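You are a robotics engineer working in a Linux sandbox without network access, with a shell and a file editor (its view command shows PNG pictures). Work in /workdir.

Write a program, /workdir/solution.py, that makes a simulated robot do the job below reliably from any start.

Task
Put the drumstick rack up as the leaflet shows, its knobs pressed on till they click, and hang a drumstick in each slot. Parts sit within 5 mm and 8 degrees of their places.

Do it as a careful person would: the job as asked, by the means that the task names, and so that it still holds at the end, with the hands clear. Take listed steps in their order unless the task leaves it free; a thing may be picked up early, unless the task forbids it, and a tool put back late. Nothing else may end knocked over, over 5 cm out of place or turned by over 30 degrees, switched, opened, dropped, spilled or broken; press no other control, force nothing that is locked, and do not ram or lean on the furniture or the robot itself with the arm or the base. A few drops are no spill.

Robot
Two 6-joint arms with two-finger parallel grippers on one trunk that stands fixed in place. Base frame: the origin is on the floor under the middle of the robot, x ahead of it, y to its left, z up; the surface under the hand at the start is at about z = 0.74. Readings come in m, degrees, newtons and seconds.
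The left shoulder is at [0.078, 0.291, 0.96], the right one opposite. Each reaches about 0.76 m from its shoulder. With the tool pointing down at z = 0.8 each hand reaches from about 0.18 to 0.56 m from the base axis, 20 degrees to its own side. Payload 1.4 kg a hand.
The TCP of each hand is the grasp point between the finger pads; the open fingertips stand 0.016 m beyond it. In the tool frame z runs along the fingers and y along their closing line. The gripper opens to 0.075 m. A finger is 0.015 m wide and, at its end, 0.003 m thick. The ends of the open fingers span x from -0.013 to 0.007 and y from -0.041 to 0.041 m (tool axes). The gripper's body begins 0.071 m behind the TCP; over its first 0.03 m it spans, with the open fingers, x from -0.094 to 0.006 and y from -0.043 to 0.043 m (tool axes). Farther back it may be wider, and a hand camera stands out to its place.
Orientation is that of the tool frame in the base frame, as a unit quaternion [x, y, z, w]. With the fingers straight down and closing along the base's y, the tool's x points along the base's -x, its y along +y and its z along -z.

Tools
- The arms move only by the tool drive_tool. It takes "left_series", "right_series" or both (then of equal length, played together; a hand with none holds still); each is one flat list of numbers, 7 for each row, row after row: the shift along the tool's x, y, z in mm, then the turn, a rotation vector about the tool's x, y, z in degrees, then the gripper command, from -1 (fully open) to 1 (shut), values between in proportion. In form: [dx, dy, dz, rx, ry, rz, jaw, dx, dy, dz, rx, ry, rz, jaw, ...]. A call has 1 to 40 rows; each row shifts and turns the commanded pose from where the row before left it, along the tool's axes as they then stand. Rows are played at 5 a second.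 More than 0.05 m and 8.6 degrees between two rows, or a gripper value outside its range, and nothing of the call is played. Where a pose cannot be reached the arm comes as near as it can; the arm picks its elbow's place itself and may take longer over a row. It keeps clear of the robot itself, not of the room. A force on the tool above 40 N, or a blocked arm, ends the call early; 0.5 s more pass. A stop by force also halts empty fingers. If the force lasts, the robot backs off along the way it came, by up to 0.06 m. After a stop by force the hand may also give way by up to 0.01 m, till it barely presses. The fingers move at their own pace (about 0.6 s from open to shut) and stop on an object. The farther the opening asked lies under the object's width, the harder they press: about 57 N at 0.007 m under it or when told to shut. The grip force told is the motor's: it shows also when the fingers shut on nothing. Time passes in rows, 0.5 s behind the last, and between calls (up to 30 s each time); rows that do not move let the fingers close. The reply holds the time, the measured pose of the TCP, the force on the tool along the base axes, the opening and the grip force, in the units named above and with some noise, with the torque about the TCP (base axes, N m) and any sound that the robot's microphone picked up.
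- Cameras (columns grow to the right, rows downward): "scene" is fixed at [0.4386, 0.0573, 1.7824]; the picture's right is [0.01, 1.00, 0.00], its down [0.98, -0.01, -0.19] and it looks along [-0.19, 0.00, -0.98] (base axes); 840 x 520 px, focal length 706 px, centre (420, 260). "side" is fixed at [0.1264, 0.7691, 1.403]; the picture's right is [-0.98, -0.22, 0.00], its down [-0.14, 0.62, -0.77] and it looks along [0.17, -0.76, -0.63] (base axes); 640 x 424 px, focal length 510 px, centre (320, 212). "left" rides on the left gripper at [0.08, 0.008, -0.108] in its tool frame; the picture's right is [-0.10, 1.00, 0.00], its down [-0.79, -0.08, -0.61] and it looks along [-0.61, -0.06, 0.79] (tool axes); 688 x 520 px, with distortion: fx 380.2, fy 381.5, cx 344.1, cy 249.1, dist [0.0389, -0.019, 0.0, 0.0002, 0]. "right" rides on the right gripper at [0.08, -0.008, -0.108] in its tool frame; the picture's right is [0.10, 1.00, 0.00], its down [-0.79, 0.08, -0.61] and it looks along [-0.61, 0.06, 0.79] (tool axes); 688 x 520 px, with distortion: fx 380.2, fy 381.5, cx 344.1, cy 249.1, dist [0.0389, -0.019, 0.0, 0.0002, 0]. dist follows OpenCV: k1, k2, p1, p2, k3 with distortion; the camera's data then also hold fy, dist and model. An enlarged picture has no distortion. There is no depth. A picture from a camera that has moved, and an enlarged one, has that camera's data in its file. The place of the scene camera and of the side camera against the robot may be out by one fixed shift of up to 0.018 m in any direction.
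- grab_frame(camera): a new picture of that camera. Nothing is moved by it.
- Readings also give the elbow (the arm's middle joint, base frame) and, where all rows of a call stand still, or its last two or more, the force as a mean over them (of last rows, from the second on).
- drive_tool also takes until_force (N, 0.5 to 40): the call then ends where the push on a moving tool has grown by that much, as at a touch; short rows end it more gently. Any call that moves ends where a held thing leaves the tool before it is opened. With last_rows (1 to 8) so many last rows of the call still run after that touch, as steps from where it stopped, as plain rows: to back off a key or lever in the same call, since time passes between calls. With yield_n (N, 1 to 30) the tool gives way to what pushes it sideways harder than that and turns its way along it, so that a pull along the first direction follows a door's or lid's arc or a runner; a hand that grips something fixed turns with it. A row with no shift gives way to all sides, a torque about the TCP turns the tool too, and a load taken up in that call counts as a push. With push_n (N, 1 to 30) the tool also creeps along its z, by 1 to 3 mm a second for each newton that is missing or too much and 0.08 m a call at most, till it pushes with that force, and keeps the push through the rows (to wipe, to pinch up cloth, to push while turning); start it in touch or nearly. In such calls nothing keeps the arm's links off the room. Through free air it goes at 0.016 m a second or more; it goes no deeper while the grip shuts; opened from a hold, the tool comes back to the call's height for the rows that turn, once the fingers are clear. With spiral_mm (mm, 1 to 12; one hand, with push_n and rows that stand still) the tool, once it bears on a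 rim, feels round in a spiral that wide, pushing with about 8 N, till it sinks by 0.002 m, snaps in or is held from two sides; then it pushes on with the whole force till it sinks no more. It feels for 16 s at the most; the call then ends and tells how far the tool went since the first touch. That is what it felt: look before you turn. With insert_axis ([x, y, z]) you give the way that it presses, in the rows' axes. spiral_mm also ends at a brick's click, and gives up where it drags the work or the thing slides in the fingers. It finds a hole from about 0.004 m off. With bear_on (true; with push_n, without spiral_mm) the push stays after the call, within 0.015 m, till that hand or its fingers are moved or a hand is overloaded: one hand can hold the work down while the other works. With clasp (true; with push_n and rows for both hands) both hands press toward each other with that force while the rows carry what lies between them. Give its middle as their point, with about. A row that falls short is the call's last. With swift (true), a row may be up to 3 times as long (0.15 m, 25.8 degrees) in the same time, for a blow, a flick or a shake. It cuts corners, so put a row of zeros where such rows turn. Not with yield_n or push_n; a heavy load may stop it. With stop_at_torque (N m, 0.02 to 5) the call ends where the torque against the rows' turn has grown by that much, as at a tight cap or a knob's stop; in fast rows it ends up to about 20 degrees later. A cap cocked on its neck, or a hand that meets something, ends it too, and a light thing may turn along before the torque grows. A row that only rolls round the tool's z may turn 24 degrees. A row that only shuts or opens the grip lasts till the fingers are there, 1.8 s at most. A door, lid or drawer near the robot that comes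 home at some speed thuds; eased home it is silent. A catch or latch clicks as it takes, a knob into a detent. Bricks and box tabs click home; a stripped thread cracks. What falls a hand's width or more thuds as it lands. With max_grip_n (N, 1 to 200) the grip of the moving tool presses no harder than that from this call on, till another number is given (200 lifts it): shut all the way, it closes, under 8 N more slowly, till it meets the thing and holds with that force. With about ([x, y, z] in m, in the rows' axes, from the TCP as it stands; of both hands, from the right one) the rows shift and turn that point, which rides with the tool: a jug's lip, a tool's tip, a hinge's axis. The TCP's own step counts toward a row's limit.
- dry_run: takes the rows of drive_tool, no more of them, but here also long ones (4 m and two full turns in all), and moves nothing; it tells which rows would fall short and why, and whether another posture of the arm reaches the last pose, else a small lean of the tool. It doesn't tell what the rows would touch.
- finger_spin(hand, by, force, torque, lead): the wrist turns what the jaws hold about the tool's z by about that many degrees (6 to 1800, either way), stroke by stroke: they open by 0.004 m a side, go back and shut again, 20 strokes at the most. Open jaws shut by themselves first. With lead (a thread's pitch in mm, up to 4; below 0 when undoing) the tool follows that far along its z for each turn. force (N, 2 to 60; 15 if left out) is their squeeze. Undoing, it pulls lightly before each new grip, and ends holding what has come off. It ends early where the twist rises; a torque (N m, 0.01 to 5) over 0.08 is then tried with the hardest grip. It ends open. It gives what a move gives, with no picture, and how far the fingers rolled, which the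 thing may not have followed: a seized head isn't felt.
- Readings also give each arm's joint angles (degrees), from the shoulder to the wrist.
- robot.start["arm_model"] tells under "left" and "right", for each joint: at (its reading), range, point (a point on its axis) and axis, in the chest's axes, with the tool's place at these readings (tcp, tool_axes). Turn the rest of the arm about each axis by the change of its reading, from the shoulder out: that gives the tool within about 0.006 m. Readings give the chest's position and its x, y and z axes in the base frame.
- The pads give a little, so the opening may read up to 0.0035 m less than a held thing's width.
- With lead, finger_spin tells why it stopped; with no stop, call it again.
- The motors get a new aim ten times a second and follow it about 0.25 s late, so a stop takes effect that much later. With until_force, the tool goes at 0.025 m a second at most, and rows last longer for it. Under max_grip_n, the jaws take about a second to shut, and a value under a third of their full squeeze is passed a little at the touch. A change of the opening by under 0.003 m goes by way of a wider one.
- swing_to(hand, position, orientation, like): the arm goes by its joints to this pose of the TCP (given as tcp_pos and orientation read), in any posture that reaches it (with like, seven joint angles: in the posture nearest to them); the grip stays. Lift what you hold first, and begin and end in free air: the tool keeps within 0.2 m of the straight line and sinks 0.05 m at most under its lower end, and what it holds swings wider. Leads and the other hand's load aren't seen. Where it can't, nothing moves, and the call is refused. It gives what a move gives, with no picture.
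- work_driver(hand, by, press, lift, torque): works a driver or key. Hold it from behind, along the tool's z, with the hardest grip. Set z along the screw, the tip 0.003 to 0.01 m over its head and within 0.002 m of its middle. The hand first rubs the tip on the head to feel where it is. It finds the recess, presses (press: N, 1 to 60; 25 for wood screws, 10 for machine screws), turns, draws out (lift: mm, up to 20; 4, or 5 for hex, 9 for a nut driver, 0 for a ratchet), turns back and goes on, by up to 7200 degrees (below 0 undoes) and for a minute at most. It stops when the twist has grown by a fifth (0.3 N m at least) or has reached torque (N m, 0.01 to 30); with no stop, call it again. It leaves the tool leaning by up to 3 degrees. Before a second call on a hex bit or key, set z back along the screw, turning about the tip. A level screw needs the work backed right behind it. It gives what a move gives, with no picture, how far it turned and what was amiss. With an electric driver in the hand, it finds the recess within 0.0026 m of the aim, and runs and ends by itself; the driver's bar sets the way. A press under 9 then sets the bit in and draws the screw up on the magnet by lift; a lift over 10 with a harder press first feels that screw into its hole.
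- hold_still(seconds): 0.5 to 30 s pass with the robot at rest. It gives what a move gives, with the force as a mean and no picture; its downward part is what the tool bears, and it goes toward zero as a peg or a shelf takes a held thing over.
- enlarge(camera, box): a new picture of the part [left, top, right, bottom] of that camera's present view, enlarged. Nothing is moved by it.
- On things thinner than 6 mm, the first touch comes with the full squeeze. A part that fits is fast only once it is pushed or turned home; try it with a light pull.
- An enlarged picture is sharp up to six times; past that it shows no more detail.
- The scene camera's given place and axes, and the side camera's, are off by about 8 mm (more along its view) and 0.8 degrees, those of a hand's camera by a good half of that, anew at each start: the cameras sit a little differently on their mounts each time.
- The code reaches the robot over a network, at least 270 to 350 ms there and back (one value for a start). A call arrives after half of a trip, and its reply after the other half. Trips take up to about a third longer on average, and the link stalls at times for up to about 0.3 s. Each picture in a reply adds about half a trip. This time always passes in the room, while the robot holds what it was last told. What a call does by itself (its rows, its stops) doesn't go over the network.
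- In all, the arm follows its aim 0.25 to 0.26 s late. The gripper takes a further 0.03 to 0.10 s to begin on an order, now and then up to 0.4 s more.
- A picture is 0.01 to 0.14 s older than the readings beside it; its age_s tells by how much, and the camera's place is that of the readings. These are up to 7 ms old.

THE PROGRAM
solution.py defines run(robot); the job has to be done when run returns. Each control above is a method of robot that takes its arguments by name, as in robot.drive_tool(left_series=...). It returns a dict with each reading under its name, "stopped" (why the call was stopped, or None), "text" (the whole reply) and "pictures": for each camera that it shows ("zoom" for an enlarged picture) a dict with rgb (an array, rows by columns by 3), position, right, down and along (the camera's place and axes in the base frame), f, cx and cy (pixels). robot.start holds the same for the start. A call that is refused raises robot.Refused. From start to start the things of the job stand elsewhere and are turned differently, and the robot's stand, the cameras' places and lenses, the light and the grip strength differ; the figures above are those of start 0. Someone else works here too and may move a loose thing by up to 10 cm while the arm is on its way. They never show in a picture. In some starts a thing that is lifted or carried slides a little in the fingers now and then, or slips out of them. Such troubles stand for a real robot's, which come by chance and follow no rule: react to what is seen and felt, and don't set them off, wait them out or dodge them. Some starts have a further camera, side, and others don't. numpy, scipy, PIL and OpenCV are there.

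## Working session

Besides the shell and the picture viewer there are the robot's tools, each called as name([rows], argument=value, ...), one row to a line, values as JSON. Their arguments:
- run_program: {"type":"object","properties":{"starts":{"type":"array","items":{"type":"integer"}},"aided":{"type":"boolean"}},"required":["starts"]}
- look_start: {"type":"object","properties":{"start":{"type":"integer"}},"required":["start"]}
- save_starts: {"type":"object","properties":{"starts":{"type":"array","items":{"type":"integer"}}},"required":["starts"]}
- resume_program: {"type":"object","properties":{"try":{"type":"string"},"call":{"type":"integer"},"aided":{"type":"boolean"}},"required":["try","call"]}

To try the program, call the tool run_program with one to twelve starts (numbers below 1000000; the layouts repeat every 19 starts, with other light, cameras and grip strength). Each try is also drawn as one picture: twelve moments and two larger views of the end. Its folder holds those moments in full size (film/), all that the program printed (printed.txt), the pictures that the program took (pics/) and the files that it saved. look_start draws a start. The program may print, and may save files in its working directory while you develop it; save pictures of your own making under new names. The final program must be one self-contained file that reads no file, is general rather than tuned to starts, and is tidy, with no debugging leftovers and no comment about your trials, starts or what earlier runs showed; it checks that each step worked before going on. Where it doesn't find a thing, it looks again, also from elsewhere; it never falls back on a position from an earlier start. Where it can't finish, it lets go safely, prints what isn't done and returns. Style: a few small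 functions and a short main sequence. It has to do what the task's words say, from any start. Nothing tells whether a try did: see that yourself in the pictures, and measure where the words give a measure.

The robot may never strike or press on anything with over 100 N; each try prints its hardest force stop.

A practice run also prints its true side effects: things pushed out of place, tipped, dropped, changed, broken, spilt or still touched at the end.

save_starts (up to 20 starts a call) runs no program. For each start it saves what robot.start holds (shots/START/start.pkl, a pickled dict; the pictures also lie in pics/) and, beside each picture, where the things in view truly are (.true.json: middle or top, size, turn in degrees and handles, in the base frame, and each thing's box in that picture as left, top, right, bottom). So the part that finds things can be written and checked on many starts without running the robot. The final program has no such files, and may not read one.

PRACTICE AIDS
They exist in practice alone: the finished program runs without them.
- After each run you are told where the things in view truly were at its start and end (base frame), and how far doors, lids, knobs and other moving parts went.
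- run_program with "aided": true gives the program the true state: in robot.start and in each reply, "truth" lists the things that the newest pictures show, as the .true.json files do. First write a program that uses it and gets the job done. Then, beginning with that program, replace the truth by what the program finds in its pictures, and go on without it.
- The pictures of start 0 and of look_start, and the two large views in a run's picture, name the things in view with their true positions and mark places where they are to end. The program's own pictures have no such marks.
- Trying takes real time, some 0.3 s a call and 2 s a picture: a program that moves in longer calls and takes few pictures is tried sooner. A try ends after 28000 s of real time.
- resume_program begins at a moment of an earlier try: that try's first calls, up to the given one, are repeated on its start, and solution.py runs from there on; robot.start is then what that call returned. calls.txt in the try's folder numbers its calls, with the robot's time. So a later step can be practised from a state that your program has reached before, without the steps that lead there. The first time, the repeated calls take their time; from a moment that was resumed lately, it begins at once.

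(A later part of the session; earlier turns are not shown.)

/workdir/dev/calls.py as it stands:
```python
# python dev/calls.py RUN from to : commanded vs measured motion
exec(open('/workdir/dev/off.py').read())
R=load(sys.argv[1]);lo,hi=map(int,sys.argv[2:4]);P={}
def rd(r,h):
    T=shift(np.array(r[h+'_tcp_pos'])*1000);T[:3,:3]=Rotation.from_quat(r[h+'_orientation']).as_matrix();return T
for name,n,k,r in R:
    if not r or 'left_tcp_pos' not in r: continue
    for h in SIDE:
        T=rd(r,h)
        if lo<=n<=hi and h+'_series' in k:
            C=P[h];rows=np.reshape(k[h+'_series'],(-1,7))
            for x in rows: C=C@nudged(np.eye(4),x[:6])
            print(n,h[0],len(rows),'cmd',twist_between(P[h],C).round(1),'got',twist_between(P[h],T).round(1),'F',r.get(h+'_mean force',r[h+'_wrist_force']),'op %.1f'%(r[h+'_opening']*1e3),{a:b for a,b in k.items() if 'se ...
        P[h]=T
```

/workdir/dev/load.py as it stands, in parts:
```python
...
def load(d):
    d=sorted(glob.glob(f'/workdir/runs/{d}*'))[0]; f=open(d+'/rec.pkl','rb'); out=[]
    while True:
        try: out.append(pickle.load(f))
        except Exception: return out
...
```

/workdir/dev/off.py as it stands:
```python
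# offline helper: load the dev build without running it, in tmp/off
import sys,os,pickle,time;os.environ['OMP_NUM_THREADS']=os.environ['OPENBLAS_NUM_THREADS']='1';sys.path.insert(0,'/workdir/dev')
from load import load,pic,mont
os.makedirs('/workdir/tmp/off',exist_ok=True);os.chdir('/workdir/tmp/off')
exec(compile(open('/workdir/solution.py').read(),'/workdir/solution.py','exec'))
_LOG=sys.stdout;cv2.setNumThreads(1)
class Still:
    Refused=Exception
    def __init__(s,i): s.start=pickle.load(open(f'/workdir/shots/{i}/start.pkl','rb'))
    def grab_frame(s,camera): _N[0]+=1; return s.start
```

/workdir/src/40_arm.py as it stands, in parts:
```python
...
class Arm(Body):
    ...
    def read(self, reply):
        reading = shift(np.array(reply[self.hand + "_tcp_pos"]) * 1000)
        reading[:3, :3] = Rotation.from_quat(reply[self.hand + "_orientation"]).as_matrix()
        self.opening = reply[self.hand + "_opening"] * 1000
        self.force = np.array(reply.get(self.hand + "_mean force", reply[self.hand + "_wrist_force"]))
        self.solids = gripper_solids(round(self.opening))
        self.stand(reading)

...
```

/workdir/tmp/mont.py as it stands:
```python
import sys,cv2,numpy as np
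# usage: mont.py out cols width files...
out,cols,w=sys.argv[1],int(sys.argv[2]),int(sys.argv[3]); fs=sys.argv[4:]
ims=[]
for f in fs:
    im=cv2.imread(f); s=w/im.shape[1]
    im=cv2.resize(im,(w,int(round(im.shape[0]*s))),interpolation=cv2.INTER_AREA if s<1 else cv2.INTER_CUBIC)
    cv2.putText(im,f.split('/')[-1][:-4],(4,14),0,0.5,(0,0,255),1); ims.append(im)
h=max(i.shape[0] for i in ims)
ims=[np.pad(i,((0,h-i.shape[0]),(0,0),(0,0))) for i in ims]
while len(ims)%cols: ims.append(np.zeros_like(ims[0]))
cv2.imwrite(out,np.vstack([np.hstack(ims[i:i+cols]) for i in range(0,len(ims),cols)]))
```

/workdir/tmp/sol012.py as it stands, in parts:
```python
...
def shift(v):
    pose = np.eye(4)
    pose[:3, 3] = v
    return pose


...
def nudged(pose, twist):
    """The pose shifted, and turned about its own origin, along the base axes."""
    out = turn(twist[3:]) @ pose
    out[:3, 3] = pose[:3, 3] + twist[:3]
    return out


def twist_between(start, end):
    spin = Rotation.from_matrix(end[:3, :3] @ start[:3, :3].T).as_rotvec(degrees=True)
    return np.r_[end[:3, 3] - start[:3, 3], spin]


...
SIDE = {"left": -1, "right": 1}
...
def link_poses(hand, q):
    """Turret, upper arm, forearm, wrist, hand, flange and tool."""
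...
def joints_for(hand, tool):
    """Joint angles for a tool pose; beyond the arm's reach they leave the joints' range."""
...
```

```bash
cd /workdir; cat > tmp/hy.py <<'E'
exec(open('/workdir/dev/off.py').read())
def rd(r,h):
    T=shift(np.array(r[h+'_tcp_pos'])*1000);T[:3,:3]=Rotation.from_quat(r[h+'_orientation']).as_matrix();return T
def series(run,h):
    R=load(run);C=rd(R[0][3],h);out=[]
    for name,n,k,r in R:
        if h+'_series' in k:
            rows=np.reshape(k[h+'_series'],(-1,7));Q=[joints_for(h,C)]
            for x in rows: C=C@nudged(np.eye(4),x[:6]);Q.append(joints_for(h,C))
            out.append((n,np.array(Q),joints_for(h,rd(r,h)),r[h+'_joint angles'],twist_between(C,rd(r,h)),r['stopped'],k))
    return out
if __name__=='__main__':
  p=None
  for n,Q,q,qr,e,st,k in series(sys.argv[1],sys.argv[2])[int(sys.argv[3]):int(sys.argv[4])]:
    print(n,'dcmd',(Q[-1]-Q[0]).round(2),'q-cmd',(q-Q[-1]).round(2),'e',e[:3].round(1),st or '')
E
python tmp/hy.py 015_start25 right 0 45; python tmp/hy.py 015_start4 left 100 130
```

```text
2 dcmd [ -77.73  -25.05   13.74    4.22  -16.48 -111.5 ] q-cmd [-0.39 -0.4   0.39  0.04  0.01 -0.08] e [-2.5 -0.5 -0.1] 
9 dcmd [ 82.19  -2.84   3.18  -2.4   24.4  111.93] q-cmd [-0.21  0.11 -0.34  0.31 -0.48 -0.38] e [-0.4  0.   1.1] 
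11 dcmd [  7.72  -9.07  43.27 -60.77  -1.04 -23.02] q-cmd [-0.26 -0.01 -0.33  0.68 -0.2   0.25] e [ 0.1 -0.9  0.8] 
15 dcmd [-22.35  26.18 -37.07  44.24  -4.73  49.07] q-cmd [-0.19 -0.03  0.04 -0.18  0.38 -0.67] e [ 1.5 -1.8 -0.3] 
19 dcmd [ 18.27   1.36  10.17 -28.83  13.58  16.65] q-cmd [-0.16  0.03 -0.34  0.54 -0.45 -0.17] e [-0.4 -0.1  0.9] 
22 dcmd [-33.54  23.89 -20.55  15.49 -16.46 -66.32] q-cmd [ 0.02 -0.19  0.27 -0.43  0.56  0.52] e [ 1.1 -0.8 -0.2] 
24 dcmd [ 0.13  2.52  0.83 -2.41 -0.73 -0.63] q-cmd [-0.1  -0.09 -0.29  0.4   0.27  0.36] e [ 0.9 -0.9  1.6] 
26 dcmd [ 0.14  3.1   2.16 -5.73  0.26  0.17] q-cmd [-0.12 -0.12 -0.09  0.25  0.08  0.19] e [ 0.4 -0.8  1.1] 
27 dcmd [0. 0. 0. 0. 0. 0.] q-cmd [-0.09 -0.1  -0.13  0.31  0.18  0.22] e [ 0.4 -0.9  1.1] 
28 dcmd [-0.1  -5.11 -3.    8.11  0.   -0.1 ] q-cmd [-0.01  0.38 -0.11 -0.44  0.16  0.31] e [ 1.7  0.3 -2.2] 
31 dcmd [  31.35    8.55   13.6  -114.07  -27.48  -18.44] q-cmd [-0.25 -0.02 -0.04  1.52  0.2   0.19] e [ 2.2 -2.  -5.4] 
39 dcmd [ 0.2   2.1  -1.33 -1.33  0.19 -0.86] q-cmd [-0.06 -0.03  0.03  1.93  0.16  0.28] e [ 0.  -1.4 -7.4] 
40 dcmd [-0.14  0.09  0.02 -0.53 -0.09 -0.06] q-cmd [-0.04 -0.26  0.13  2.41  0.31  0.11] e [ 0.  -1.7 -7.5] 
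46 dcmd [ 0.02  1.42 -0.14 -1.63  0.24 -0.27] q-cmd [-0.07 -0.26  0.09  2.18  0.12  0.32] e [-0.1 -1.5 -6.4] 
47 dcmd [ 0.04 -0.04  0.15  0.16  0.19 -0.21] q-cmd [-0.16  0.14 -0.2   1.81 -0.24  0.53] e [ 0.1 -1.  -7.1] 
48 dcmd [ 0.09 -0.4   0.31  0.36  0.37 -0.22] q-cmd [-0.12  0.34 -0.14  1.63 -0.14  0.09] e [ 0.1 -1.1 -8.8] 
49 dcmd [-0.05 -0.21 -0.06  0.18 -0.11  0.45] q-cmd [-0.17  0.43 -0.11  1.34 -0.01 -0.21] e [ 1.3 -1.5 -8.7] 
50 dcmd [ 0.06 -0.08 -0.04  0.3  -0.13  0.3 ] q-cmd [-0.1   0.45 -0.03  1.07  0.15 -0.41] e [ 1.  -1.4 -8.5] 
51 dcmd [-0.05  1.46 -0.31 -0.99 -0.13  0.2 ] q-cmd [-0.05 -0.11 -0.28  1.82  0.22 -0.26] e [ 1.3 -0.3 -4.1] 
52 dcmd [-0.06  0.57  0.25 -0.76 -0.08 -0.15] q-cmd [-0.06 -0.21 -0.45  1.36  0.12  0.03] e [ 1.7  0.6 -0.2] 
53 dcmd [ 0.01  0.08  0.2   0.45  0.09 -0.29] q-cmd [-0.15 -0.06 -0.48  0.08 -0.15  0.33] e [1.9 0.9 3.4] 
54 dcmd [ 0.07 -2.73  0.31  3.57  0.26 -0.29] q-cmd [-0.19  0.68 -0.37  0.38 -0.19  0.17] e [ 1.4 -0.4 -5.8] 
55 dcmd [ 0.03 -0.74 -0.09 -0.3   0.02  0.15] q-cmd [-0.17  0.48 -0.31  1.71 -0.1  -0.06] e [ 1.1 -1.1 -9.3] 
56 dcmd [-0.06 -2.33  0.12  1.01 -0.13  0.24] q-cmd [-0.19  0.57 -0.35  1.37 -0.14 -0.17] e [ 1.6 -0.7 -8.6] 
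58 dcmd [-64.2  -48.68 -11.68 109.67  11.6  -54.05] q-cmd [ 0.41  0.18 -0.15  0.61  0.61  0.96] e [-1.5  1.7 -2.1] 
59 dcmd [-21.66   0.63   2.21  34.4   -1.59 -14.45] q-cmd [ 0.18 -0.06 -0.26 -0.17  0.27  0.53] e [ 1.1 -0.5  1.4] 
64 dcmd [  71.38   35.98    8.47 -112.21   -9.07   57.15] q-cmd [-0.17  0.08  0.01  1.3   0.43 -0.25] e [ 0.5 -3.4 -5.6] 
65 dcmd [ 14.83  12.12   1.21 -30.78  -0.98  11.57] q-cmd [-0.08 -0.14 -0.3   2.4   0.26 -0.47] e [ 1.6 -0.9 -5.8] 
73 dcmd [-0.36  2.36 -0.89 -1.61 -0.03 -0.04] q-cmd [-0.2   0.   -0.07  1.78  0.16 -0.22] e [ 1.9 -1.9 -6.4] 
76 dcmd [ 0.08  0.83 -0.19 -0.53  0.24 -0.02] q-cmd [-0.23 -0.07 -0.1   1.97 -0.19 -0.25] e [ 1.2 -1.9 -6.2] 
77 dcmd [-0.05  0.28 -0.13 -0.11  0.05 -0.04] q-cmd [-0.16 -0.05 -0.07  1.88  0.01 -0.22] e [ 1.  -1.6 -6.3] 
78 dcmd [-0.05  1.45 -0.23 -1.19 -0.18 -0.03] q-cmd [-0.14 -0.21  0.13  1.15  0.05  0.06] e [ 0.7 -1.6 -3.2] 
79 dcmd [-0.02  0.13 -0.13  0.69 -0.05 -0.28] q-cmd [-0.24 -0.11 -0.02  0.38 -0.25  0.41] e [ 1.1 -1.1 -0.2] 
80 dcmd [ 0.1  -0.1   0.16  0.77  0.3  -0.35] q-cmd [-0.19 -0.02 -0.22  0.32 -0.18  0.51] e [ 1.3 -0.3  0.4] 
81 dcmd [-0.03  2.54 -0.24 -2.13 -0.05 -0.1 ] q-cmd [-0.2  -0.38 -0.14  1.01 -0.24  0.24] e [ 1.2 -0.6  0.8] 
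84 dcmd [0. 0. 0. 0. 0. 0.] q-cmd [-0.15 -0.31 -0.05  0.66 -0.12  0.3 ] e [ 0.9 -0.5  0.9] 
85 dcmd [-1.81 -6.74  7.81 -0.99 -1.82 -0.07] q-cmd [-0.14  0.27 -0.33  0.69  0.23  0.35] e [ 2.  -0.3 -3.1] 
90 dcmd [-83.32 -49.01 -17.06 148.95  12.71 -67.14] q-cmd [ 0.13 -0.02 -0.22  0.03 -0.09  0.48] e [0.7 0.7 1.1] 
94 dcmd [ 83.43  -3.03   2.92  -1.63  24.27 112.  ] q-cmd [ 0.03  0.3  -0.23  0.17 -0.38 -0.39] e [-0.7  0.8 -0.1] 
97 dcmd [ -5.82  30.09  25.46 -64.92  39.77  22.93] q-cmd [-0.13 -0.35 -0.    0.51 -0.5  -0.23] e [-1.1 -0.5  0.8] 
100 dcmd [-33.58  16.79 -32.3   46.99 -50.28 -56.73] q-cmd [-0.03 -0.2  -0.02  0.06  0.39  0.58] e [ 0.6 -0.7  1.1] 
102 dcmd [ 0.04  2.42  0.92 -2.55 -0.56 -1.06] q-cmd [-0.08 -0.48  0.21  0.13  0.33  0.5 ] e [-0.2 -1.1  2.1] 
104 dcmd [ 0.1   3.51  1.08 -4.68  0.12  0.25] q-cmd [-0.15 -0.45  0.14  0.25  0.22  0.16] e [-0.1 -1.4  2.4] 
105 dcmd [0. 0. 0. 0. 0. 0.] q-cmd [-0.13 -0.43  0.13  0.24  0.21  0.19] e [-0.1 -1.2  2.3] 
106 dcmd [-0.1  -5.32 -2.41  7.74  0.03 -0.09] q-cmd [-0.1  -0.04  0.   -0.5   0.17  0.33] e [ 2.2 -0.4 -0.7] 
312 dcmd [-1.8   3.93 -5.87  1.83 -0.95 -2.14] q-cmd [ 0.07 -0.45  0.63 -0.59 -0.17  0.26] e [-0.6 -1.   0.5] 
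313 dcmd [-1.01  2.55 -3.27  0.63 -0.02 -1.01] q-cmd [-0.01 -0.09 -0.11  0.07 -0.25  0.33] e [-0.2 -0.9  1.2] 
316 dcmd [0. 0. 0. 0. 0. 0.] q-cmd [ 0.01 -0.1  -0.1   0.07 -0.25  0.35] e [-0.3 -1.   1.2] 
317 dcmd [ 0.72 -0.63 -9.6  10.39  0.18  0.72] q-cmd [-0.18 -0.33  0.8  -0.79 -0.48 -0.53] e [ 0.4  0.1 -1.1] 
320 dcmd [0. 0. 0. 0. 0. 0.] q-cmd [-0.17 -0.3   0.71 -0.73 -0.47 -0.52] e [ 0.4  0.  -0.9] 
321 dcmd [-56.36  -8.18  48.52 -25.59 -11.81  40.27] q-cmd [-0.03  0.01  0.02 -0.15 -0.09 -0.34] e [ 0.2  0.1 -0.1] 
323 dcmd [ 0.15  3.1   0.78 -3.78 -0.08  0.43] q-cmd [-0.03 -0.12  0.14 -0.34  0.04 -0.7 ] e [0.1 0.5 0.1] 
325 dcmd [ 0.03  3.61  1.49 -4.91 -0.09  0.32] q-cmd [-0.1   0.01  0.4  -0.68 -0.14 -0.66] e [-0.5  0.2 -1.4] 
326 dcmd [0. 0. 0. 0. 0. 0.] q-cmd [-0.06  0.27  0.02 -0.3  -0.15 -0.38] e [-0.   0.  -1.6] 
327 dcmd [  7.22 -14.42 -15.48  28.78  14.94   7.11] q-cmd [-0.21  0.45  0.03 -0.2  -0.58 -0.9 ] e [-0.3 -0.4 -2.8] 
328 dcmd [0. 0. 0. 0. 0. 0.] q-cmd [-0.08  0.29  0.09 -0.21 -0.28 -0.37] e [ 0.  -0.3 -2.1] 
330 dcmd [ 47.55  -1.1   -1.07 -10.3   -4.07 -49.04] q-cmd [ 0.03 -0.88  1.18 -0.26  0.16  0.11] e [-3.1  2.7  0. ] 
338 dcmd [-1.6   3.73 -4.02  0.01 -0.44 -1.48] q-cmd [ 0.04 -0.73  1.19 -0.43  0.28  0.02] e [-2.5  2.4 -0.6] 
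341 dcmd [-1.14  2.05 -2.89  0.63 -0.43 -0.89] q-cmd [ 0.02 -0.27  0.48 -0.46  0.03  0.11] e [-0.1 -0.  -0.3] 
342 dcmd [ 0.08 -0.41  0.59  0.13  0.32 -0.15] q-cmd [-0.04  0.07  0.33 -0.33 -0.2   0.09] e [-0.3 -0.2 -1.9] 
343 dcmd [-1.52  3.44 -5.2   1.15 -0.14 -1.55] q-cmd [ 0.01 -0.13  0.25 -0.1  -0.12  0.01] e [-0.8 -0.  -0.2] 
344 dcmd [-1.    2.78 -3.04  0.13 -0.3  -0.86] q-cmd [-0.06 -0.55  0.81 -0.28 -0.03  0.04] e [-1.6  1.5  0.1] 
347 dcmd [0. 0. 0. 0. 0. 0.] q-cmd [ 0.02 -0.58  0.81 -0.41 -0.08 -0.12] e [-1.5  0.7  0.4] 
348 dcmd [ 0.63 -1.38 -8.51 10.01  0.15  0.62] q-cmd [-0.05 -0.32  1.21 -0.98 -0.12 -0.63] e [-0.4  0.8 -3.2] 
351 dcmd [0. 0. 0. 0. 0. 0.] q-cmd [-0.04 -0.3   1.14 -0.92 -0.11 -0.62] e [-0.4  0.7 -3. ] 
352 dcmd [ -26.03    7.66   22.56  -16.28  -10.03 -116.86] q-cmd [-0.06 -0.09 -0.13  0.27 -0.08 -0.21] e [-0.   0.2  1.1] 
354 dcmd [-0.06  2.54  1.24 -3.78  0.4  -0.35] q-cmd [-0.13 -0.18  0.29 -0.29 -0.37 -0.22] e [-0.  -0.1 -0.2] 
356 dcmd [ 0.07  3.03  1.37 -4.14  0.34  0.11] q-cmd [-0.18 -0.2   0.35 -0.43 -0.57 -0.4 ] e [ 0.2 -0.4 -0.5] 
357 dcmd [0. 0. 0. 0. 0. 0.] q-cmd [-0.    0.14  0.13 -0.28 -0.35 -0.38] e [ 0.  -1.  -1.8] 
358 dcmd [ -6.24 -10.65 -18.44  29.2  -15.02  -6.23] q-cmd [-0.1   0.05  0.89 -1.01  0.23 -0.09] e [ 0.3  1.4 -4.3] 
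359 dcmd [0. 0. 0. 0. 0. 0.] q-cmd [-0.16  0.04  0.68 -0.82  0.15 -0.4 ] e [ 0.7  1.6 -3.3] 
361 dcmd [ 29.81 -20.86  26.16 -21.05  22.68 121.18] q-cmd [-0.04 -0.26  0.93 -0.46 -0.39 -0.45] e [-2.6  0.9 -2.8] 
369 dcmd [-1.55  3.97 -3.67 -0.54  0.17 -1.61] q-cmd [-0.15 -0.43  0.79 -0.15 -0.5  -0.17] e [-2.9  1.1 -1.1] 
372 dcmd [-0.93  2.54 -2.75  0.27  0.01 -0.97] q-cmd [-0.16 -0.53  1.2  -0.53 -0.52 -0.03] e [-3.2  1.2 -2.2] 
373 dcmd [-1.36  3.99 -5.6   1.46 -0.3  -1.5 ] q-cmd [ 0.14 -0.65  1.44 -1.09 -0.08  0.01] e [-2.3 -0.2 -2.2] 
```

```bash
cd /workdir; cat > tmp/hy2.py <<'E'
__name__='x'
exec(open('/workdir/tmp/hy.py').read())
from scipy.optimize import least_squares
D=[]
for run in ['015_start%d'%i for i in (4,16,19,20,25,31)]+['012_start%d'%i for i in (0,2,6,12)]:
  R=load(run)
  for h in SIDE:
    C=P=rd(R[0][3],h);out=[]
    for name,n,k,r in R:
        if h+'_series' in k:
            rows=np.reshape(k[h+'_series'],(-1,7));Q=[joints_for(h,C)]
            for x in rows: C=C@nudged(np.eye(4),x[:6]);Q.append(joints_for(h,C))
            T=rd(r,h);q=Q[-1];J=np.array([link_poses(h,q+e*.1)[-1][:3,3]-link_poses(h,q)[-1][:3,3] for e in np.eye(6)]).T*10
            out.append((np.array(Q),T[:3,3]-P[:3,3],J,k.get('until_force')==14 and len(rows)<6 and not r['stopped']));P=T
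    D.append((run,h,out))
pickle.dump(D,open('/workdir/tmp/hy.pkl','wb'))
def res(d,out):
    q=out[0][0][0];E=[]
    for Q,got,J,use in out:
        q0=q
        for c in Q[-8:]: q=np.clip(q,c-d,c+d)
        if use: E.append(got-J@(q-q0))
    return np.array(E).reshape(-1,3)
def rms(E): return np.sqrt((E**2).mean(0)).round(2),np.median(abs(E),0).round(2)
d=least_squares(lambda d:np.vstack([res(d,o) for *_,o in D]).ravel(),np.full(6,.2),loss='soft_l1',f_scale=.5,bounds=(0,2),diff_step=.03).x
print(d,rms(np.vstack([res(0*d,o) for *_,o in D])),rms(np.vstack([res(d,o) for *_,o in D])))
for run,h,o in D:
    if len(res(d,o))>15:
        e=least_squares(lambda x:np.r_[res(x,o).ravel(),(x-d)*4],d,loss='soft_l1',f_scale=.5,bounds=(0,2),diff_step=.03).x
        print(run,h,len(res(d,o)),e,rms(res(0*d,o))[0],rms(res(d,o))[0],rms(res(e,o))[0])
E
python tmp/hy2.py
```

```text
[0.   0.14 0.04 0.18 0.08 0.44] (array([0.77, 0.65, 1.53]), array([0.47, 0.39, 0.79])) (array([0.71, 0.6 , 1.22]), array([0.43, 0.38, 0.58]))
015_start4 left 28 [0.01 0.15 0.04 0.28 0.05 0.43] [0.72 0.76 1.  ] [0.61 0.61 0.71] [0.6  0.53 0.71]
015_start4 right 29 [0.   0.14 0.04 0.37 0.09 0.38] [0.67 0.58 1.57] [0.61 0.52 1.34] [0.6  0.51 1.29]
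015_start16 right 18 [0.01 0.15 0.06 0.18 0.08 0.43] [0.63 0.67 1.65] [0.64 0.69 1.3 ] [0.63 0.68 1.28]
015_start19 left 47 [0.   0.08 0.05 0.13 0.08 0.43] [0.93 0.77 1.05] [0.94 0.72 0.99] [0.88 0.71 0.95]
015_start19 right 26 [0.01 0.13 0.01 0.13 0.07 0.46] [0.56 0.64 1.21] [0.69 0.63 1.02] [0.62 0.63 0.95]
015_start20 right 19 [0.01 0.15 0.   0.18 0.05 0.43] [0.78 0.54 1.34] [0.77 0.5  0.93] [0.7  0.52 0.86]
015_start25 right 21 [0.   0.51 0.1  0.38 0.05 0.43] [0.59 0.65 2.88] [0.51 0.55 2.07] [0.48 0.54 1.34]
015_start31 left 43 [0.   0.15 0.   0.18 0.11 0.42] [1.1  0.62 1.05] [0.85 0.64 0.66] [0.83 0.62 0.58]
015_start31 right 19 [0.   0.13 0.04 0.15 0.08 0.44] [0.73 0.65 1.15] [0.7  0.58 0.68] [0.69 0.58 0.68]
012_start2 left 35 [0.   0.15 0.05 0.14 0.07 0.53] [0.69 0.7  0.87] [0.71 0.55 0.51] [0.67 0.56 0.51]
```

```bash
cd /workdir; grep -E "SETB|INST|YES|reply|\] grasp|misfit|press" runs/015_start19/log.txt | cut -c1-230
```

```text
[23 62s] grasp 13.176470588235293 ('right', 'post', array([ 339.03, -276.82,  770.45])) (array([ 0.,  0., 99.]), 12, 16, 0, 0, 8.5, 0)
[51 126s] misfit 3.3554177956515323 5.7969550677119495 0.8444769194596473
[55 130s] INSTALLED left post 0.06938125355121584 [ 0.07 -0.   -0.02 -0.03  0.06 -0.  ]
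[56 133s] grasp 8.967608356402597 ('right', 'post', array([ 339.52, -211.82,  770.74])) (array([ 0.,  0., 70.]), 12, 16, 0, -14, 8.5, 0)
[85 200s] misfit 2.253712873354841 7.340332047289898 0.7961319669159735
[89 205s] INSTALLED right post 0.19960860651971415 [ 0.02 -0.2  -0.01  0.26 -0.   -0.  ]
[90 208s] grasp 8.548771888055581 ('right', 'bar', array([275.27,  18.98, 762.92])) ((0, -26.5, 4.5), 48, 13, 90, 20, 9, 0)
[118 271s] misfit 2.433059386099824 1.9355787259873687 0.5441417576153077
[122 276s] INSTALLED bar 1.1206013347467223 [ 0.87 -0.39 -0.14  0.04  0.11  0.06]
[123 278s] grasp 6.609119337798189 ('left', 'knob', array([ 332.88, -111.19,  754.95])) (array([ 0.,  0., 11.]), 22, 14, 270, 12, 9, 0)
[156 355s]    reply drive_tool {'heard': 'snap'}
[156 355s] press [ 1.01 -0.46  1.3 ]
[158 355s] misfit 3.503441654463499 1.3009215260545979 0.7707024046054229
[162 360s] INSTALLED left knob 0.3478790046348751 [ 0.06  0.13  0.32 -0.06 -0.   -0.  ]
[163 362s] grasp 7.31942628077104 ('right', 'knob', array([ 252.5 , -279.66,  753.82])) (array([ 0.,  0., 11.]), 22, 14, 255, 0, 9, 0)
[194 425s] press [-0.45 -0.33  1.37]
[195 426s]    reply drive_tool {'heard': 'snap'}
[195 426s] press [1.32 1.88 6.05]
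[197 426s] misfit 4.143274037046331 2.0411997286371633 0.6656558489386819
[201 431s] INSTALLED right knob 0.574075539361031 [ 0.21  0.41 -0.35 -0.03  0.03 -0.  ]
[202 434s] grasp 5.171376188555636 ('left', 'drumstick', array([329.69, 363.22, 772.17])) (array([0., 0., 1.]), 24, 9, 0, 0, 8, 35)
[230 501s] misfit 0.5678604512394745 3.7210202409440964 0.5697299516013015
[234 506s] INSTALLED drumstick 1 from the right 3.9037730045916574 [-3.88 -0.17  0.4   0.11 -1.03 -0.01]
[235 508s] grasp 5.479840320394677 ('left', 'drumstick', array([467.66, 293.79, 771.88])) (array([0., 0., 1.]), 24, 9, 180, 0, 8, 25)
[243 534s]    reply drive_tool {'stopped': 'stopped in row 17 (left hand): the held thing left the tool; the commanded pose is now the measured one', 'stopped in row 17 (left hand)': 'the held thing left the tool; the commanded po
[243 534s] SETBACK the drumstick slipped out of the fingers
[255 572s] grasp 5.592010560490308 ('left', 'drumstick', array([278.02, 294.83, 771.9 ])) (array([0., 0., 1.]), 24, 9, 0, 0, 8, 25)
[281 636s] misfit 1.7167341543960961 3.178249499038357 0.852463359029077
[285 641s] INSTALLED drumstick 2 from the right 1.9963314455696612 [-1.91  0.14  0.58  0.35 -1.08 -0.16]
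[286 643s] grasp 6.200954943055139 ('left', 'drumstick', array([375.82, 293.93, 772.46])) (array([0., 0., 1.]), 24, 9, 0, 0, 8, 25)
[288 655s] strayed? drumstick 0.19 0.78 [ 0.96 -0.39  0.26  0.65  0.23 -1.63] YES
[314 701s] misfit 2.0809039333516814 3.7564495877279636 0.8114495106880643
[318 706s] INSTALLED drumstick 3 from the right 0.5619762146296722 [-0.31 -0.21  0.42 -0.35 -3.57 -0.37]
[319 709s] grasp 6.139616885911897 ('left', 'drumstick', array([411.32, 362.48, 772.08])) (array([0., 0., 1.]), 24, 9, 0, 0, 8, 15)
[321 718s] strayed? drumstick 0.55 0.82 [ 0.21  0.61  0.63 -0.69  0.25  1.18] YES
[331 738s]    reply drive_tool {'stopped': 'stopped in row 17 (left hand): the held thing left the tool; the commanded pose is now the measured one', 'stopped in row 17 (left hand)': 'the held thing left the tool; the commanded po
[331 738s] SETBACK the drumstick slipped out of the fingers
[343 778s] grasp 6.221766558469481 ('left', 'drumstick', array([403.07, 446.42, 780.1 ])) (array([0., 0., 1.]), 24, 9, 0, 0, 8, 15)
[345 788s] strayed? drumstick 0.06 0.74 [  1.03 -15.87  -3.97   0.25  -0.05   2.46] YES
[372 842s] misfit 1.1295378874232938 3.922588806963496 0.8464604904801913
[376 847s] INSTALLED drumstick 4 from the right 0.45886407148892217 [-0.41 -0.08 -0.19  0.25 -1.17 -1.1 ]
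[377 849s] grasp 5.830003200711419 ('left', 'drumstick', array([467.31, 225.83, 772.18])) (array([0., 0., 1.]), 24, 9, 0, 37, 8, 15)
[385 871s]    reply drive_tool {'heard': 'pop, pop'}
[410 907s] misfit 1.8940453895079132 5.222723190207247 0.5956911019681289
[414 912s] INSTALLED drumstick 5 from the right 1.790792084472335 [-1.63 -0.6   0.41 -0.53 -1.16 -0.76]
[428 996s] SETBACK no loose knob is to be seen
[448 1091s] grasp 0 None None
[448 1091s] grasp 0 None None
[448 1091s] grasp 0 None None
[448 1091s] grasp 0 None None
[448 1091s] grasp 0 None None
[448 1091s] grasp 0 None None
[448 1091s] grasp 0 None None
[448 1091s] grasp 0 None None
[448 1091s] grasp 0 None None
[448 1091s] grasp 0 None None
[448 1091s] grasp 0 None None
[448 1091s] grasp 0 None None
[448 1091s] grasp 0 None None
[448 1091s] grasp 0 None None
[448 1091s] grasp 0 None None
[448 1091s] grasp 0 None None
[448 1091s] grasp 0 None None
[448 1091s] grasp 0 None None
[448 1091s] grasp 0 None None
[448 1091s] grasp 0 None None
[448 1091s] grasp 0 None None
[448 1091s] grasp 0 None None
[448 1091s] grasp 0 None None
[448 1091s] grasp 0 None None
[448 1091s] grasp 0 None None
[448 1091s] grasp 0 None None
[448 1091s] grasp 0 None None
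[448 1091s] grasp 0 None None
[448 1091s] grasp 0 None None
[448 1091s] grasp 0 None None
[448 1091s] grasp 0 None None
[448 1091s] grasp 0 None None
[448 1091s] grasp 0 None None
[448 1091s] grasp 0 None None
[448 1091s] grasp 0 None None
[448 1091s] grasp 0 None None
[448 1091s] grasp 0 None None
[448 1091s] grasp 0 None None
[448 1091s] grasp 0 None None
[448 1091s] grasp 0 None None
[448 1091s] grasp 0 None None
[448 1091s] SETBACK no post can be reached
[462 1201s] grasp 0 None None
[462 1201s] grasp 0 None None
[462 1201s] grasp 0 None None
[462 1201s] grasp 0 None None
[462 1201s] grasp 0 None None
[462 1201s] grasp 0 None None
[462 1201s] grasp 0 None None
[462 1201s] grasp 0 None None
[462 1201s] grasp 0 None None
[462 1201s] grasp 0 None None
[462 1201s] grasp 0 None None
[462 1201s] grasp 0 None None
[462 1201s] grasp 0 None None
[462 1201s] grasp 0 None None
[462 1201s] grasp 0 None None
[462 1201s] grasp 0 None None
[462 1201s] grasp 0 None None
[462 1201s] grasp 0 None None
[462 1201s] grasp 0 None None
[462 1201s] grasp 0 None None
[462 1201s] grasp 0 None None
[462 1201s] grasp 0 None None
[462 1201s] grasp 0 None None
[462 1201s] grasp 0 None None
[462 1201s] grasp 0 None None
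[462 1201s] grasp 0 None None
[462 1201s] grasp 0 None None
[462 1201s] grasp 0 None None
[462 1201s] grasp 0 None None
[462 1201s] grasp 0 None None
[462 1201s] grasp 0 None None
[462 1201s] grasp 0 None None
[462 1201s] grasp 0 None None
[462 1201s] grasp 0 None None
[462 1201s] grasp 0 None None
[462 1201s] grasp 0 None None
[462 1201s] grasp 0 None None
[462 1201s] grasp 0 None None
[462 1201s] grasp 0 None None
[462 1201s] grasp 0 None None
[462 1201s] grasp 0 None None
[462 1201s] SETBACK no post can be reached
[476 1314s] grasp 0 None None
[476 1314s] grasp 0 None None
[476 1314s] grasp 0 None None
[476 1314s] grasp 0 None None
[476 1314s] grasp 0 None None
[476 1314s] grasp 0 None None
[476 1314s] grasp 0 None None
[476 1314s] grasp 0 None None
[476 1314s] grasp 0 None None
[476 1314s] grasp 0 None None
[476 1314s] grasp 0 None None
[476 1314s] grasp 0 None None
[476 1314s] grasp 0 None None
[476 1314s] grasp 0 None None
[476 1314s] grasp 0 None None
[476 1314s] grasp 0 None None
[476 1314s] grasp 0 None None
[476 1314s] grasp 0 None None
[476 1314s] grasp 0 None None
[476 1314s] grasp 0 None None
[476 1314s] grasp 0 None None
[476 1314s] grasp 0 None None
[476 1314s] grasp 0 None None
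[476 1314s] grasp 0 None None
[476 1314s] grasp 0 None None
[476 1314s] grasp 0 None None
[476 1314s] grasp 0 None None
[476 1314s] grasp 0 None None
[476 1314s] grasp 0 None None
[476 1314s] grasp 0 None None
[476 1314s] grasp 0 None None
[476 1314s] grasp 0 None None
[476 1314s] grasp 0 None None
[476 1314s] grasp 0 None None
[476 1314s] grasp 0 None None
[476 1314s] grasp 0 None None
[476 1314s] grasp 0 None None
[476 1314s] grasp 0 None None
[476 1314s] grasp 0 None None
[476 1314s] grasp 0 None None
[476 1314s] grasp 0 None None
[476 1314s] SETBACK no post can be reached
[484 1380s] grasp 0 None None
[484 1380s] grasp 0 None None
[484 1380s] grasp 0 None None
[484 1380s] grasp 0 None None
[484 1380s] grasp 0 None None
[484 1380s] grasp 0 None None
[484 1380s] grasp 0 None None
[484 1380s] grasp 0 None None
[484 1380s] grasp 0 None None
[484 1380s] grasp 0 None None
[484 1380s] grasp 0 None None
[484 1380s] grasp 0 None None
[484 1380s] grasp 0 None None
[484 1380s] grasp 0 None None
[484 1380s] grasp 0 None None
[484 1380s] grasp 0 None None
[484 1380s] grasp 0 None None
[484 1380s] grasp 0 None None
[484 1380s] grasp 0 None None
[484 1380s] grasp 0 None None
[484 1380s] grasp 0 None None
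[484 1380s] grasp 0 None None
[484 1380s] grasp 0 None None
[484 1380s] grasp 0 None None
[484 1380s] grasp 0 None None
[484 1380s] grasp 0 None None
[484 1380s] grasp 0 None None
[484 1380s] grasp 0 None None
[484 1380s] grasp 0 None None
[484 1380s] grasp 0 None None
[484 1380s] grasp 0 None None
[484 1380s] grasp 0 None None
[484 1380s] grasp 0 None None
[484 1380s] grasp 0 None None
[484 1380s] grasp 0 None None
[484 1380s] grasp 0 None None
[484 1380s] grasp 0 None None
[484 1380s] grasp 0 None None
[484 1380s] grasp 0 None None
[484 1380s] grasp 0 None None
[484 1380s] grasp 0 None None
[484 1380s] SETBACK no post can be reached
[492 1442s] grasp 0 None None
[492 1442s] grasp 0 None None
[492 1442s] grasp 0 None None
[492 1442s] grasp 0 None None
[492 1442s] grasp 0 None None
[492 1442s] grasp 0 None None
[492 1442s] grasp 0 None None
[492 1442s] grasp 0 None None
[492 1442s] grasp 0 None None
[492 1442s] grasp 0 None None
[492 1442s] grasp 0 None None
[492 1442s] grasp 0 None None
[492 1442s] grasp 0 None None
[492 1442s] grasp 0 None None
[492 1442s] grasp 0 None None
[492 1442s] grasp 0 None None
[492 1442s] grasp 0 None None
[492 1442s] grasp 0 None None
[492 1442s] grasp 0 None None
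[492 1442s] grasp 0 None None
[492 1442s] grasp 0 None None
[492 1442s] grasp 0 None None
[492 1442s] grasp 0 None None
[492 1442s] grasp 0 None None
[492 1442s] grasp 0 None None
[492 1442s] grasp 0 None None
[492 1442s] grasp 0 None None
[492 1442s] grasp 0 None None
[492 1442s] grasp 0 None None
[492 1442s] grasp 0 None None
[492 1442s] grasp 0 None None
[492 1442s] grasp 0 None None
[492 1442s] grasp 0 None None
[492 1442s] grasp 0 None None
[492 1442s] grasp 0 None None
[492 1442s] grasp 0 None None
[492 1442s] grasp 0 None None
[492 1442s] grasp 0 None None
[492 1442s] grasp 0 None None
[492 1442s] grasp 0 None None
[492 1442s] grasp 0 None None
[492 1442s] SETBACK no post can be reached
```

View /workdir/runs/015_start19/film.png

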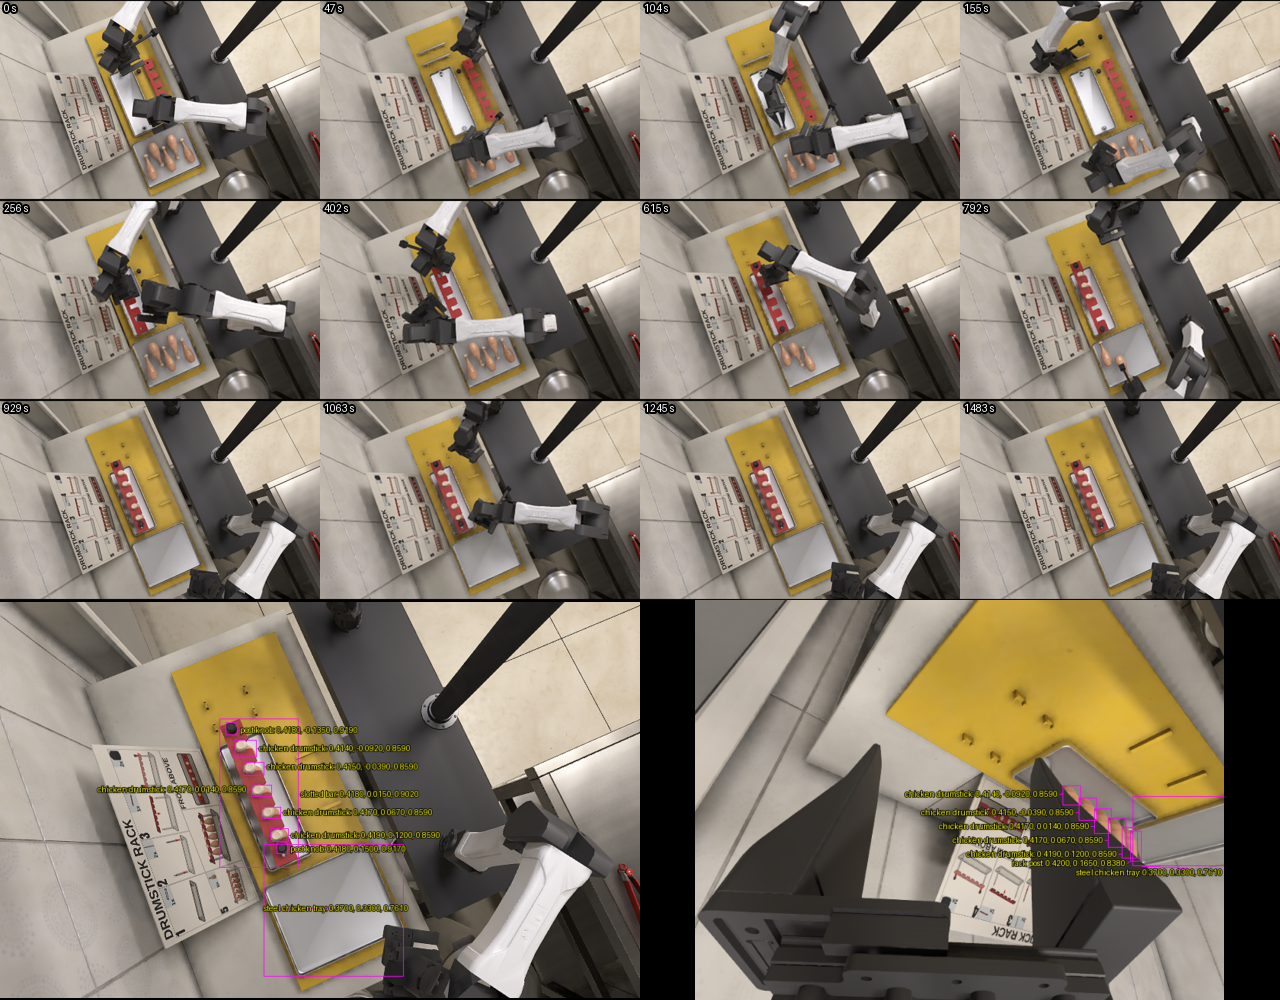

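```bash
cd /workdir; python dev/calls.py 015_start19 378 388 | cut -c1-200; ls runs/015_start19/v3[78]*; python tmp/mont.py tmp/a.png 2 600 runs/015_start19/v379.jpg runs/015_start19/v38[1-9].jpg; grep -E "\] grasp" runs/015_start2[05]/log.txt | uniq -c | cut -c1-170 | head -20; ls runs/015_start20/cell*; grep SAVED runs/015_start20/log.txt
```

```text
378 l 26 cmd [  57.8  143.5 -150.2  -18.7  -13.4  -89.2] got [  55.9  144.3 -150.2  -18.4  -13.1  -88.7] F [1.1, -0.3, 1.6] op 33.1 {} 
380 l 6 cmd [  1.8  -0.4 -17.8  -0.3   0.   -0.4] got [  1.8   0.5 -16.2  -0.3   0.3  -0.5] F [-2.72, -0.5, 1.54] op 33.1 {'until_force': 14} 
382 l 9 cmd [ -0.3  -0.8 -29.1   0.   -0.1   0. ] got [  2.3  -1.6 -27.2  -0.   -0.4  -0.2] F [-0.35, 0.54, 1.1] op 33.1 {'until_force': 14} 
383 l 3 cmd [-2.2  0.5 -2.3  0.1  0.1  0.2] got [-2.4  0.1 -2.7 -0.2  0.   0.1] F [2.64, 1.03, 3.19] op 33.1 {'until_force': 14} 
384 l 2 cmd [0. 0. 0. 0. 0. 0.] got [ 0.9  0.  -0.4 -0.1 -0.4  0.1] F [3.11, 1.18, 2.37] op 25.7 {'max_grip_n': 4} 
385 l 20 cmd [ -2.6   1.8 145.2  22.8  -0.3  -1.7] got [ -4.1   2.6 141.1  23.1   0.2  -1.9] F [-0.53, 0.53, -2.46] op 25.7 {} 
386 l 2 cmd [0. 0. 0. 0. 0. 0.] got [-0.3 -1.4 -0.1 -0.  -0.  -0.3] F [-1.16, 0.2, -2.47] op 25.0 {'max_grip_n': 200} 
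388 l 29 cmd [-107.2  -96.1   15.6    4.4   -5.2   91.1] got [-107.6  -96.4   17.8    4.5   -4.6   91.2] F [-1.3, 2.2, -0.9] op 25.0 {} 
runs/015_start19/v371.jpg
runs/015_start19/v372.jpg
runs/015_start19/v375.jpg
runs/015_start19/v376.jpg
runs/015_start19/v379.jpg
runs/015_start19/v381.jpg
runs/015_start19/v387.jpg
runs/015_start19/v389.jpg
      1 runs/015_start20/log.txt:[21 56s] grasp 13.176470588235293 ('right', 'post', array([ 289.99, -161.84,  770.04])) (array([ 0.,  0., 99.]), 12, 16, 0, 0, 8.5, 0)
      1 runs/015_start20/log.txt:[82 231s] grasp 10.152315940692603 ('right', 'post', array([ 292.  , -227.14,  770.47])) (array([ 0.,  0., 70.]), 12, 16, 0, -14, 8.5, 0)
      1 runs/015_start20/log.txt:[113 293s] grasp 0 None None
      1 runs/015_start20/log.txt:[121 331s] grasp 0 None None
      1 runs/015_start20/log.txt:[129 365s] grasp 0 None None
      1 runs/015_start20/log.txt:[137 399s] grasp 0 None None
      1 runs/015_start20/log.txt:[145 433s] grasp 0 None None
      1 runs/015_start25/log.txt:[21 61s] grasp 13.176470588235293 ('right', 'post', array([ 290.62, -160.52,  769.09])) (array([ 0.,  0., 99.]), 12, 16, 0, 0, 8.5, 0)
     11 runs/015_start25/log.txt:[88 232s] grasp 0 None None
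      1 runs/015_start25/log.txt:[99 290s] grasp 11.00235346833586 ('right', 'post', array([ 289.35, -225.1 ,  769.44])) (array([ 0.,  0., 70.]), 12, 16, 0, -14, 8.5, 0)
      1 runs/015_start25/log.txt:[126 350s] grasp 0 None None
      1 runs/015_start25/log.txt:[135 396s] grasp 0 None None
      1 runs/015_start25/log.txt:[143 431s] grasp 0 None None
      1 runs/015_start25/log.txt:[151 465s] grasp 0 None None
      1 runs/015_start25/log.txt:[159 499s] grasp 0 None None
runs/015_start20/cell_1733.pkl
runs/015_start20/cell_2306.pkl
runs/015_start20/cell_2930.pkl
runs/015_start20/cell_3311.pkl
runs/015_start20/cell_3651.pkl
runs/015_start20/cell_3990.pkl
runs/015_start20/cell_4331.pkl
runs/015_start20/cell_565.pkl
[21 56s] SAVED call 21
[56 173s] SAVED call 56
[82 231s] SAVED call 82
[113 293s] SAVED call 113
[121 331s] SAVED call 121
[129 365s] SAVED call 129
[137 399s] SAVED call 137
[145 433s] SAVED call 145
```

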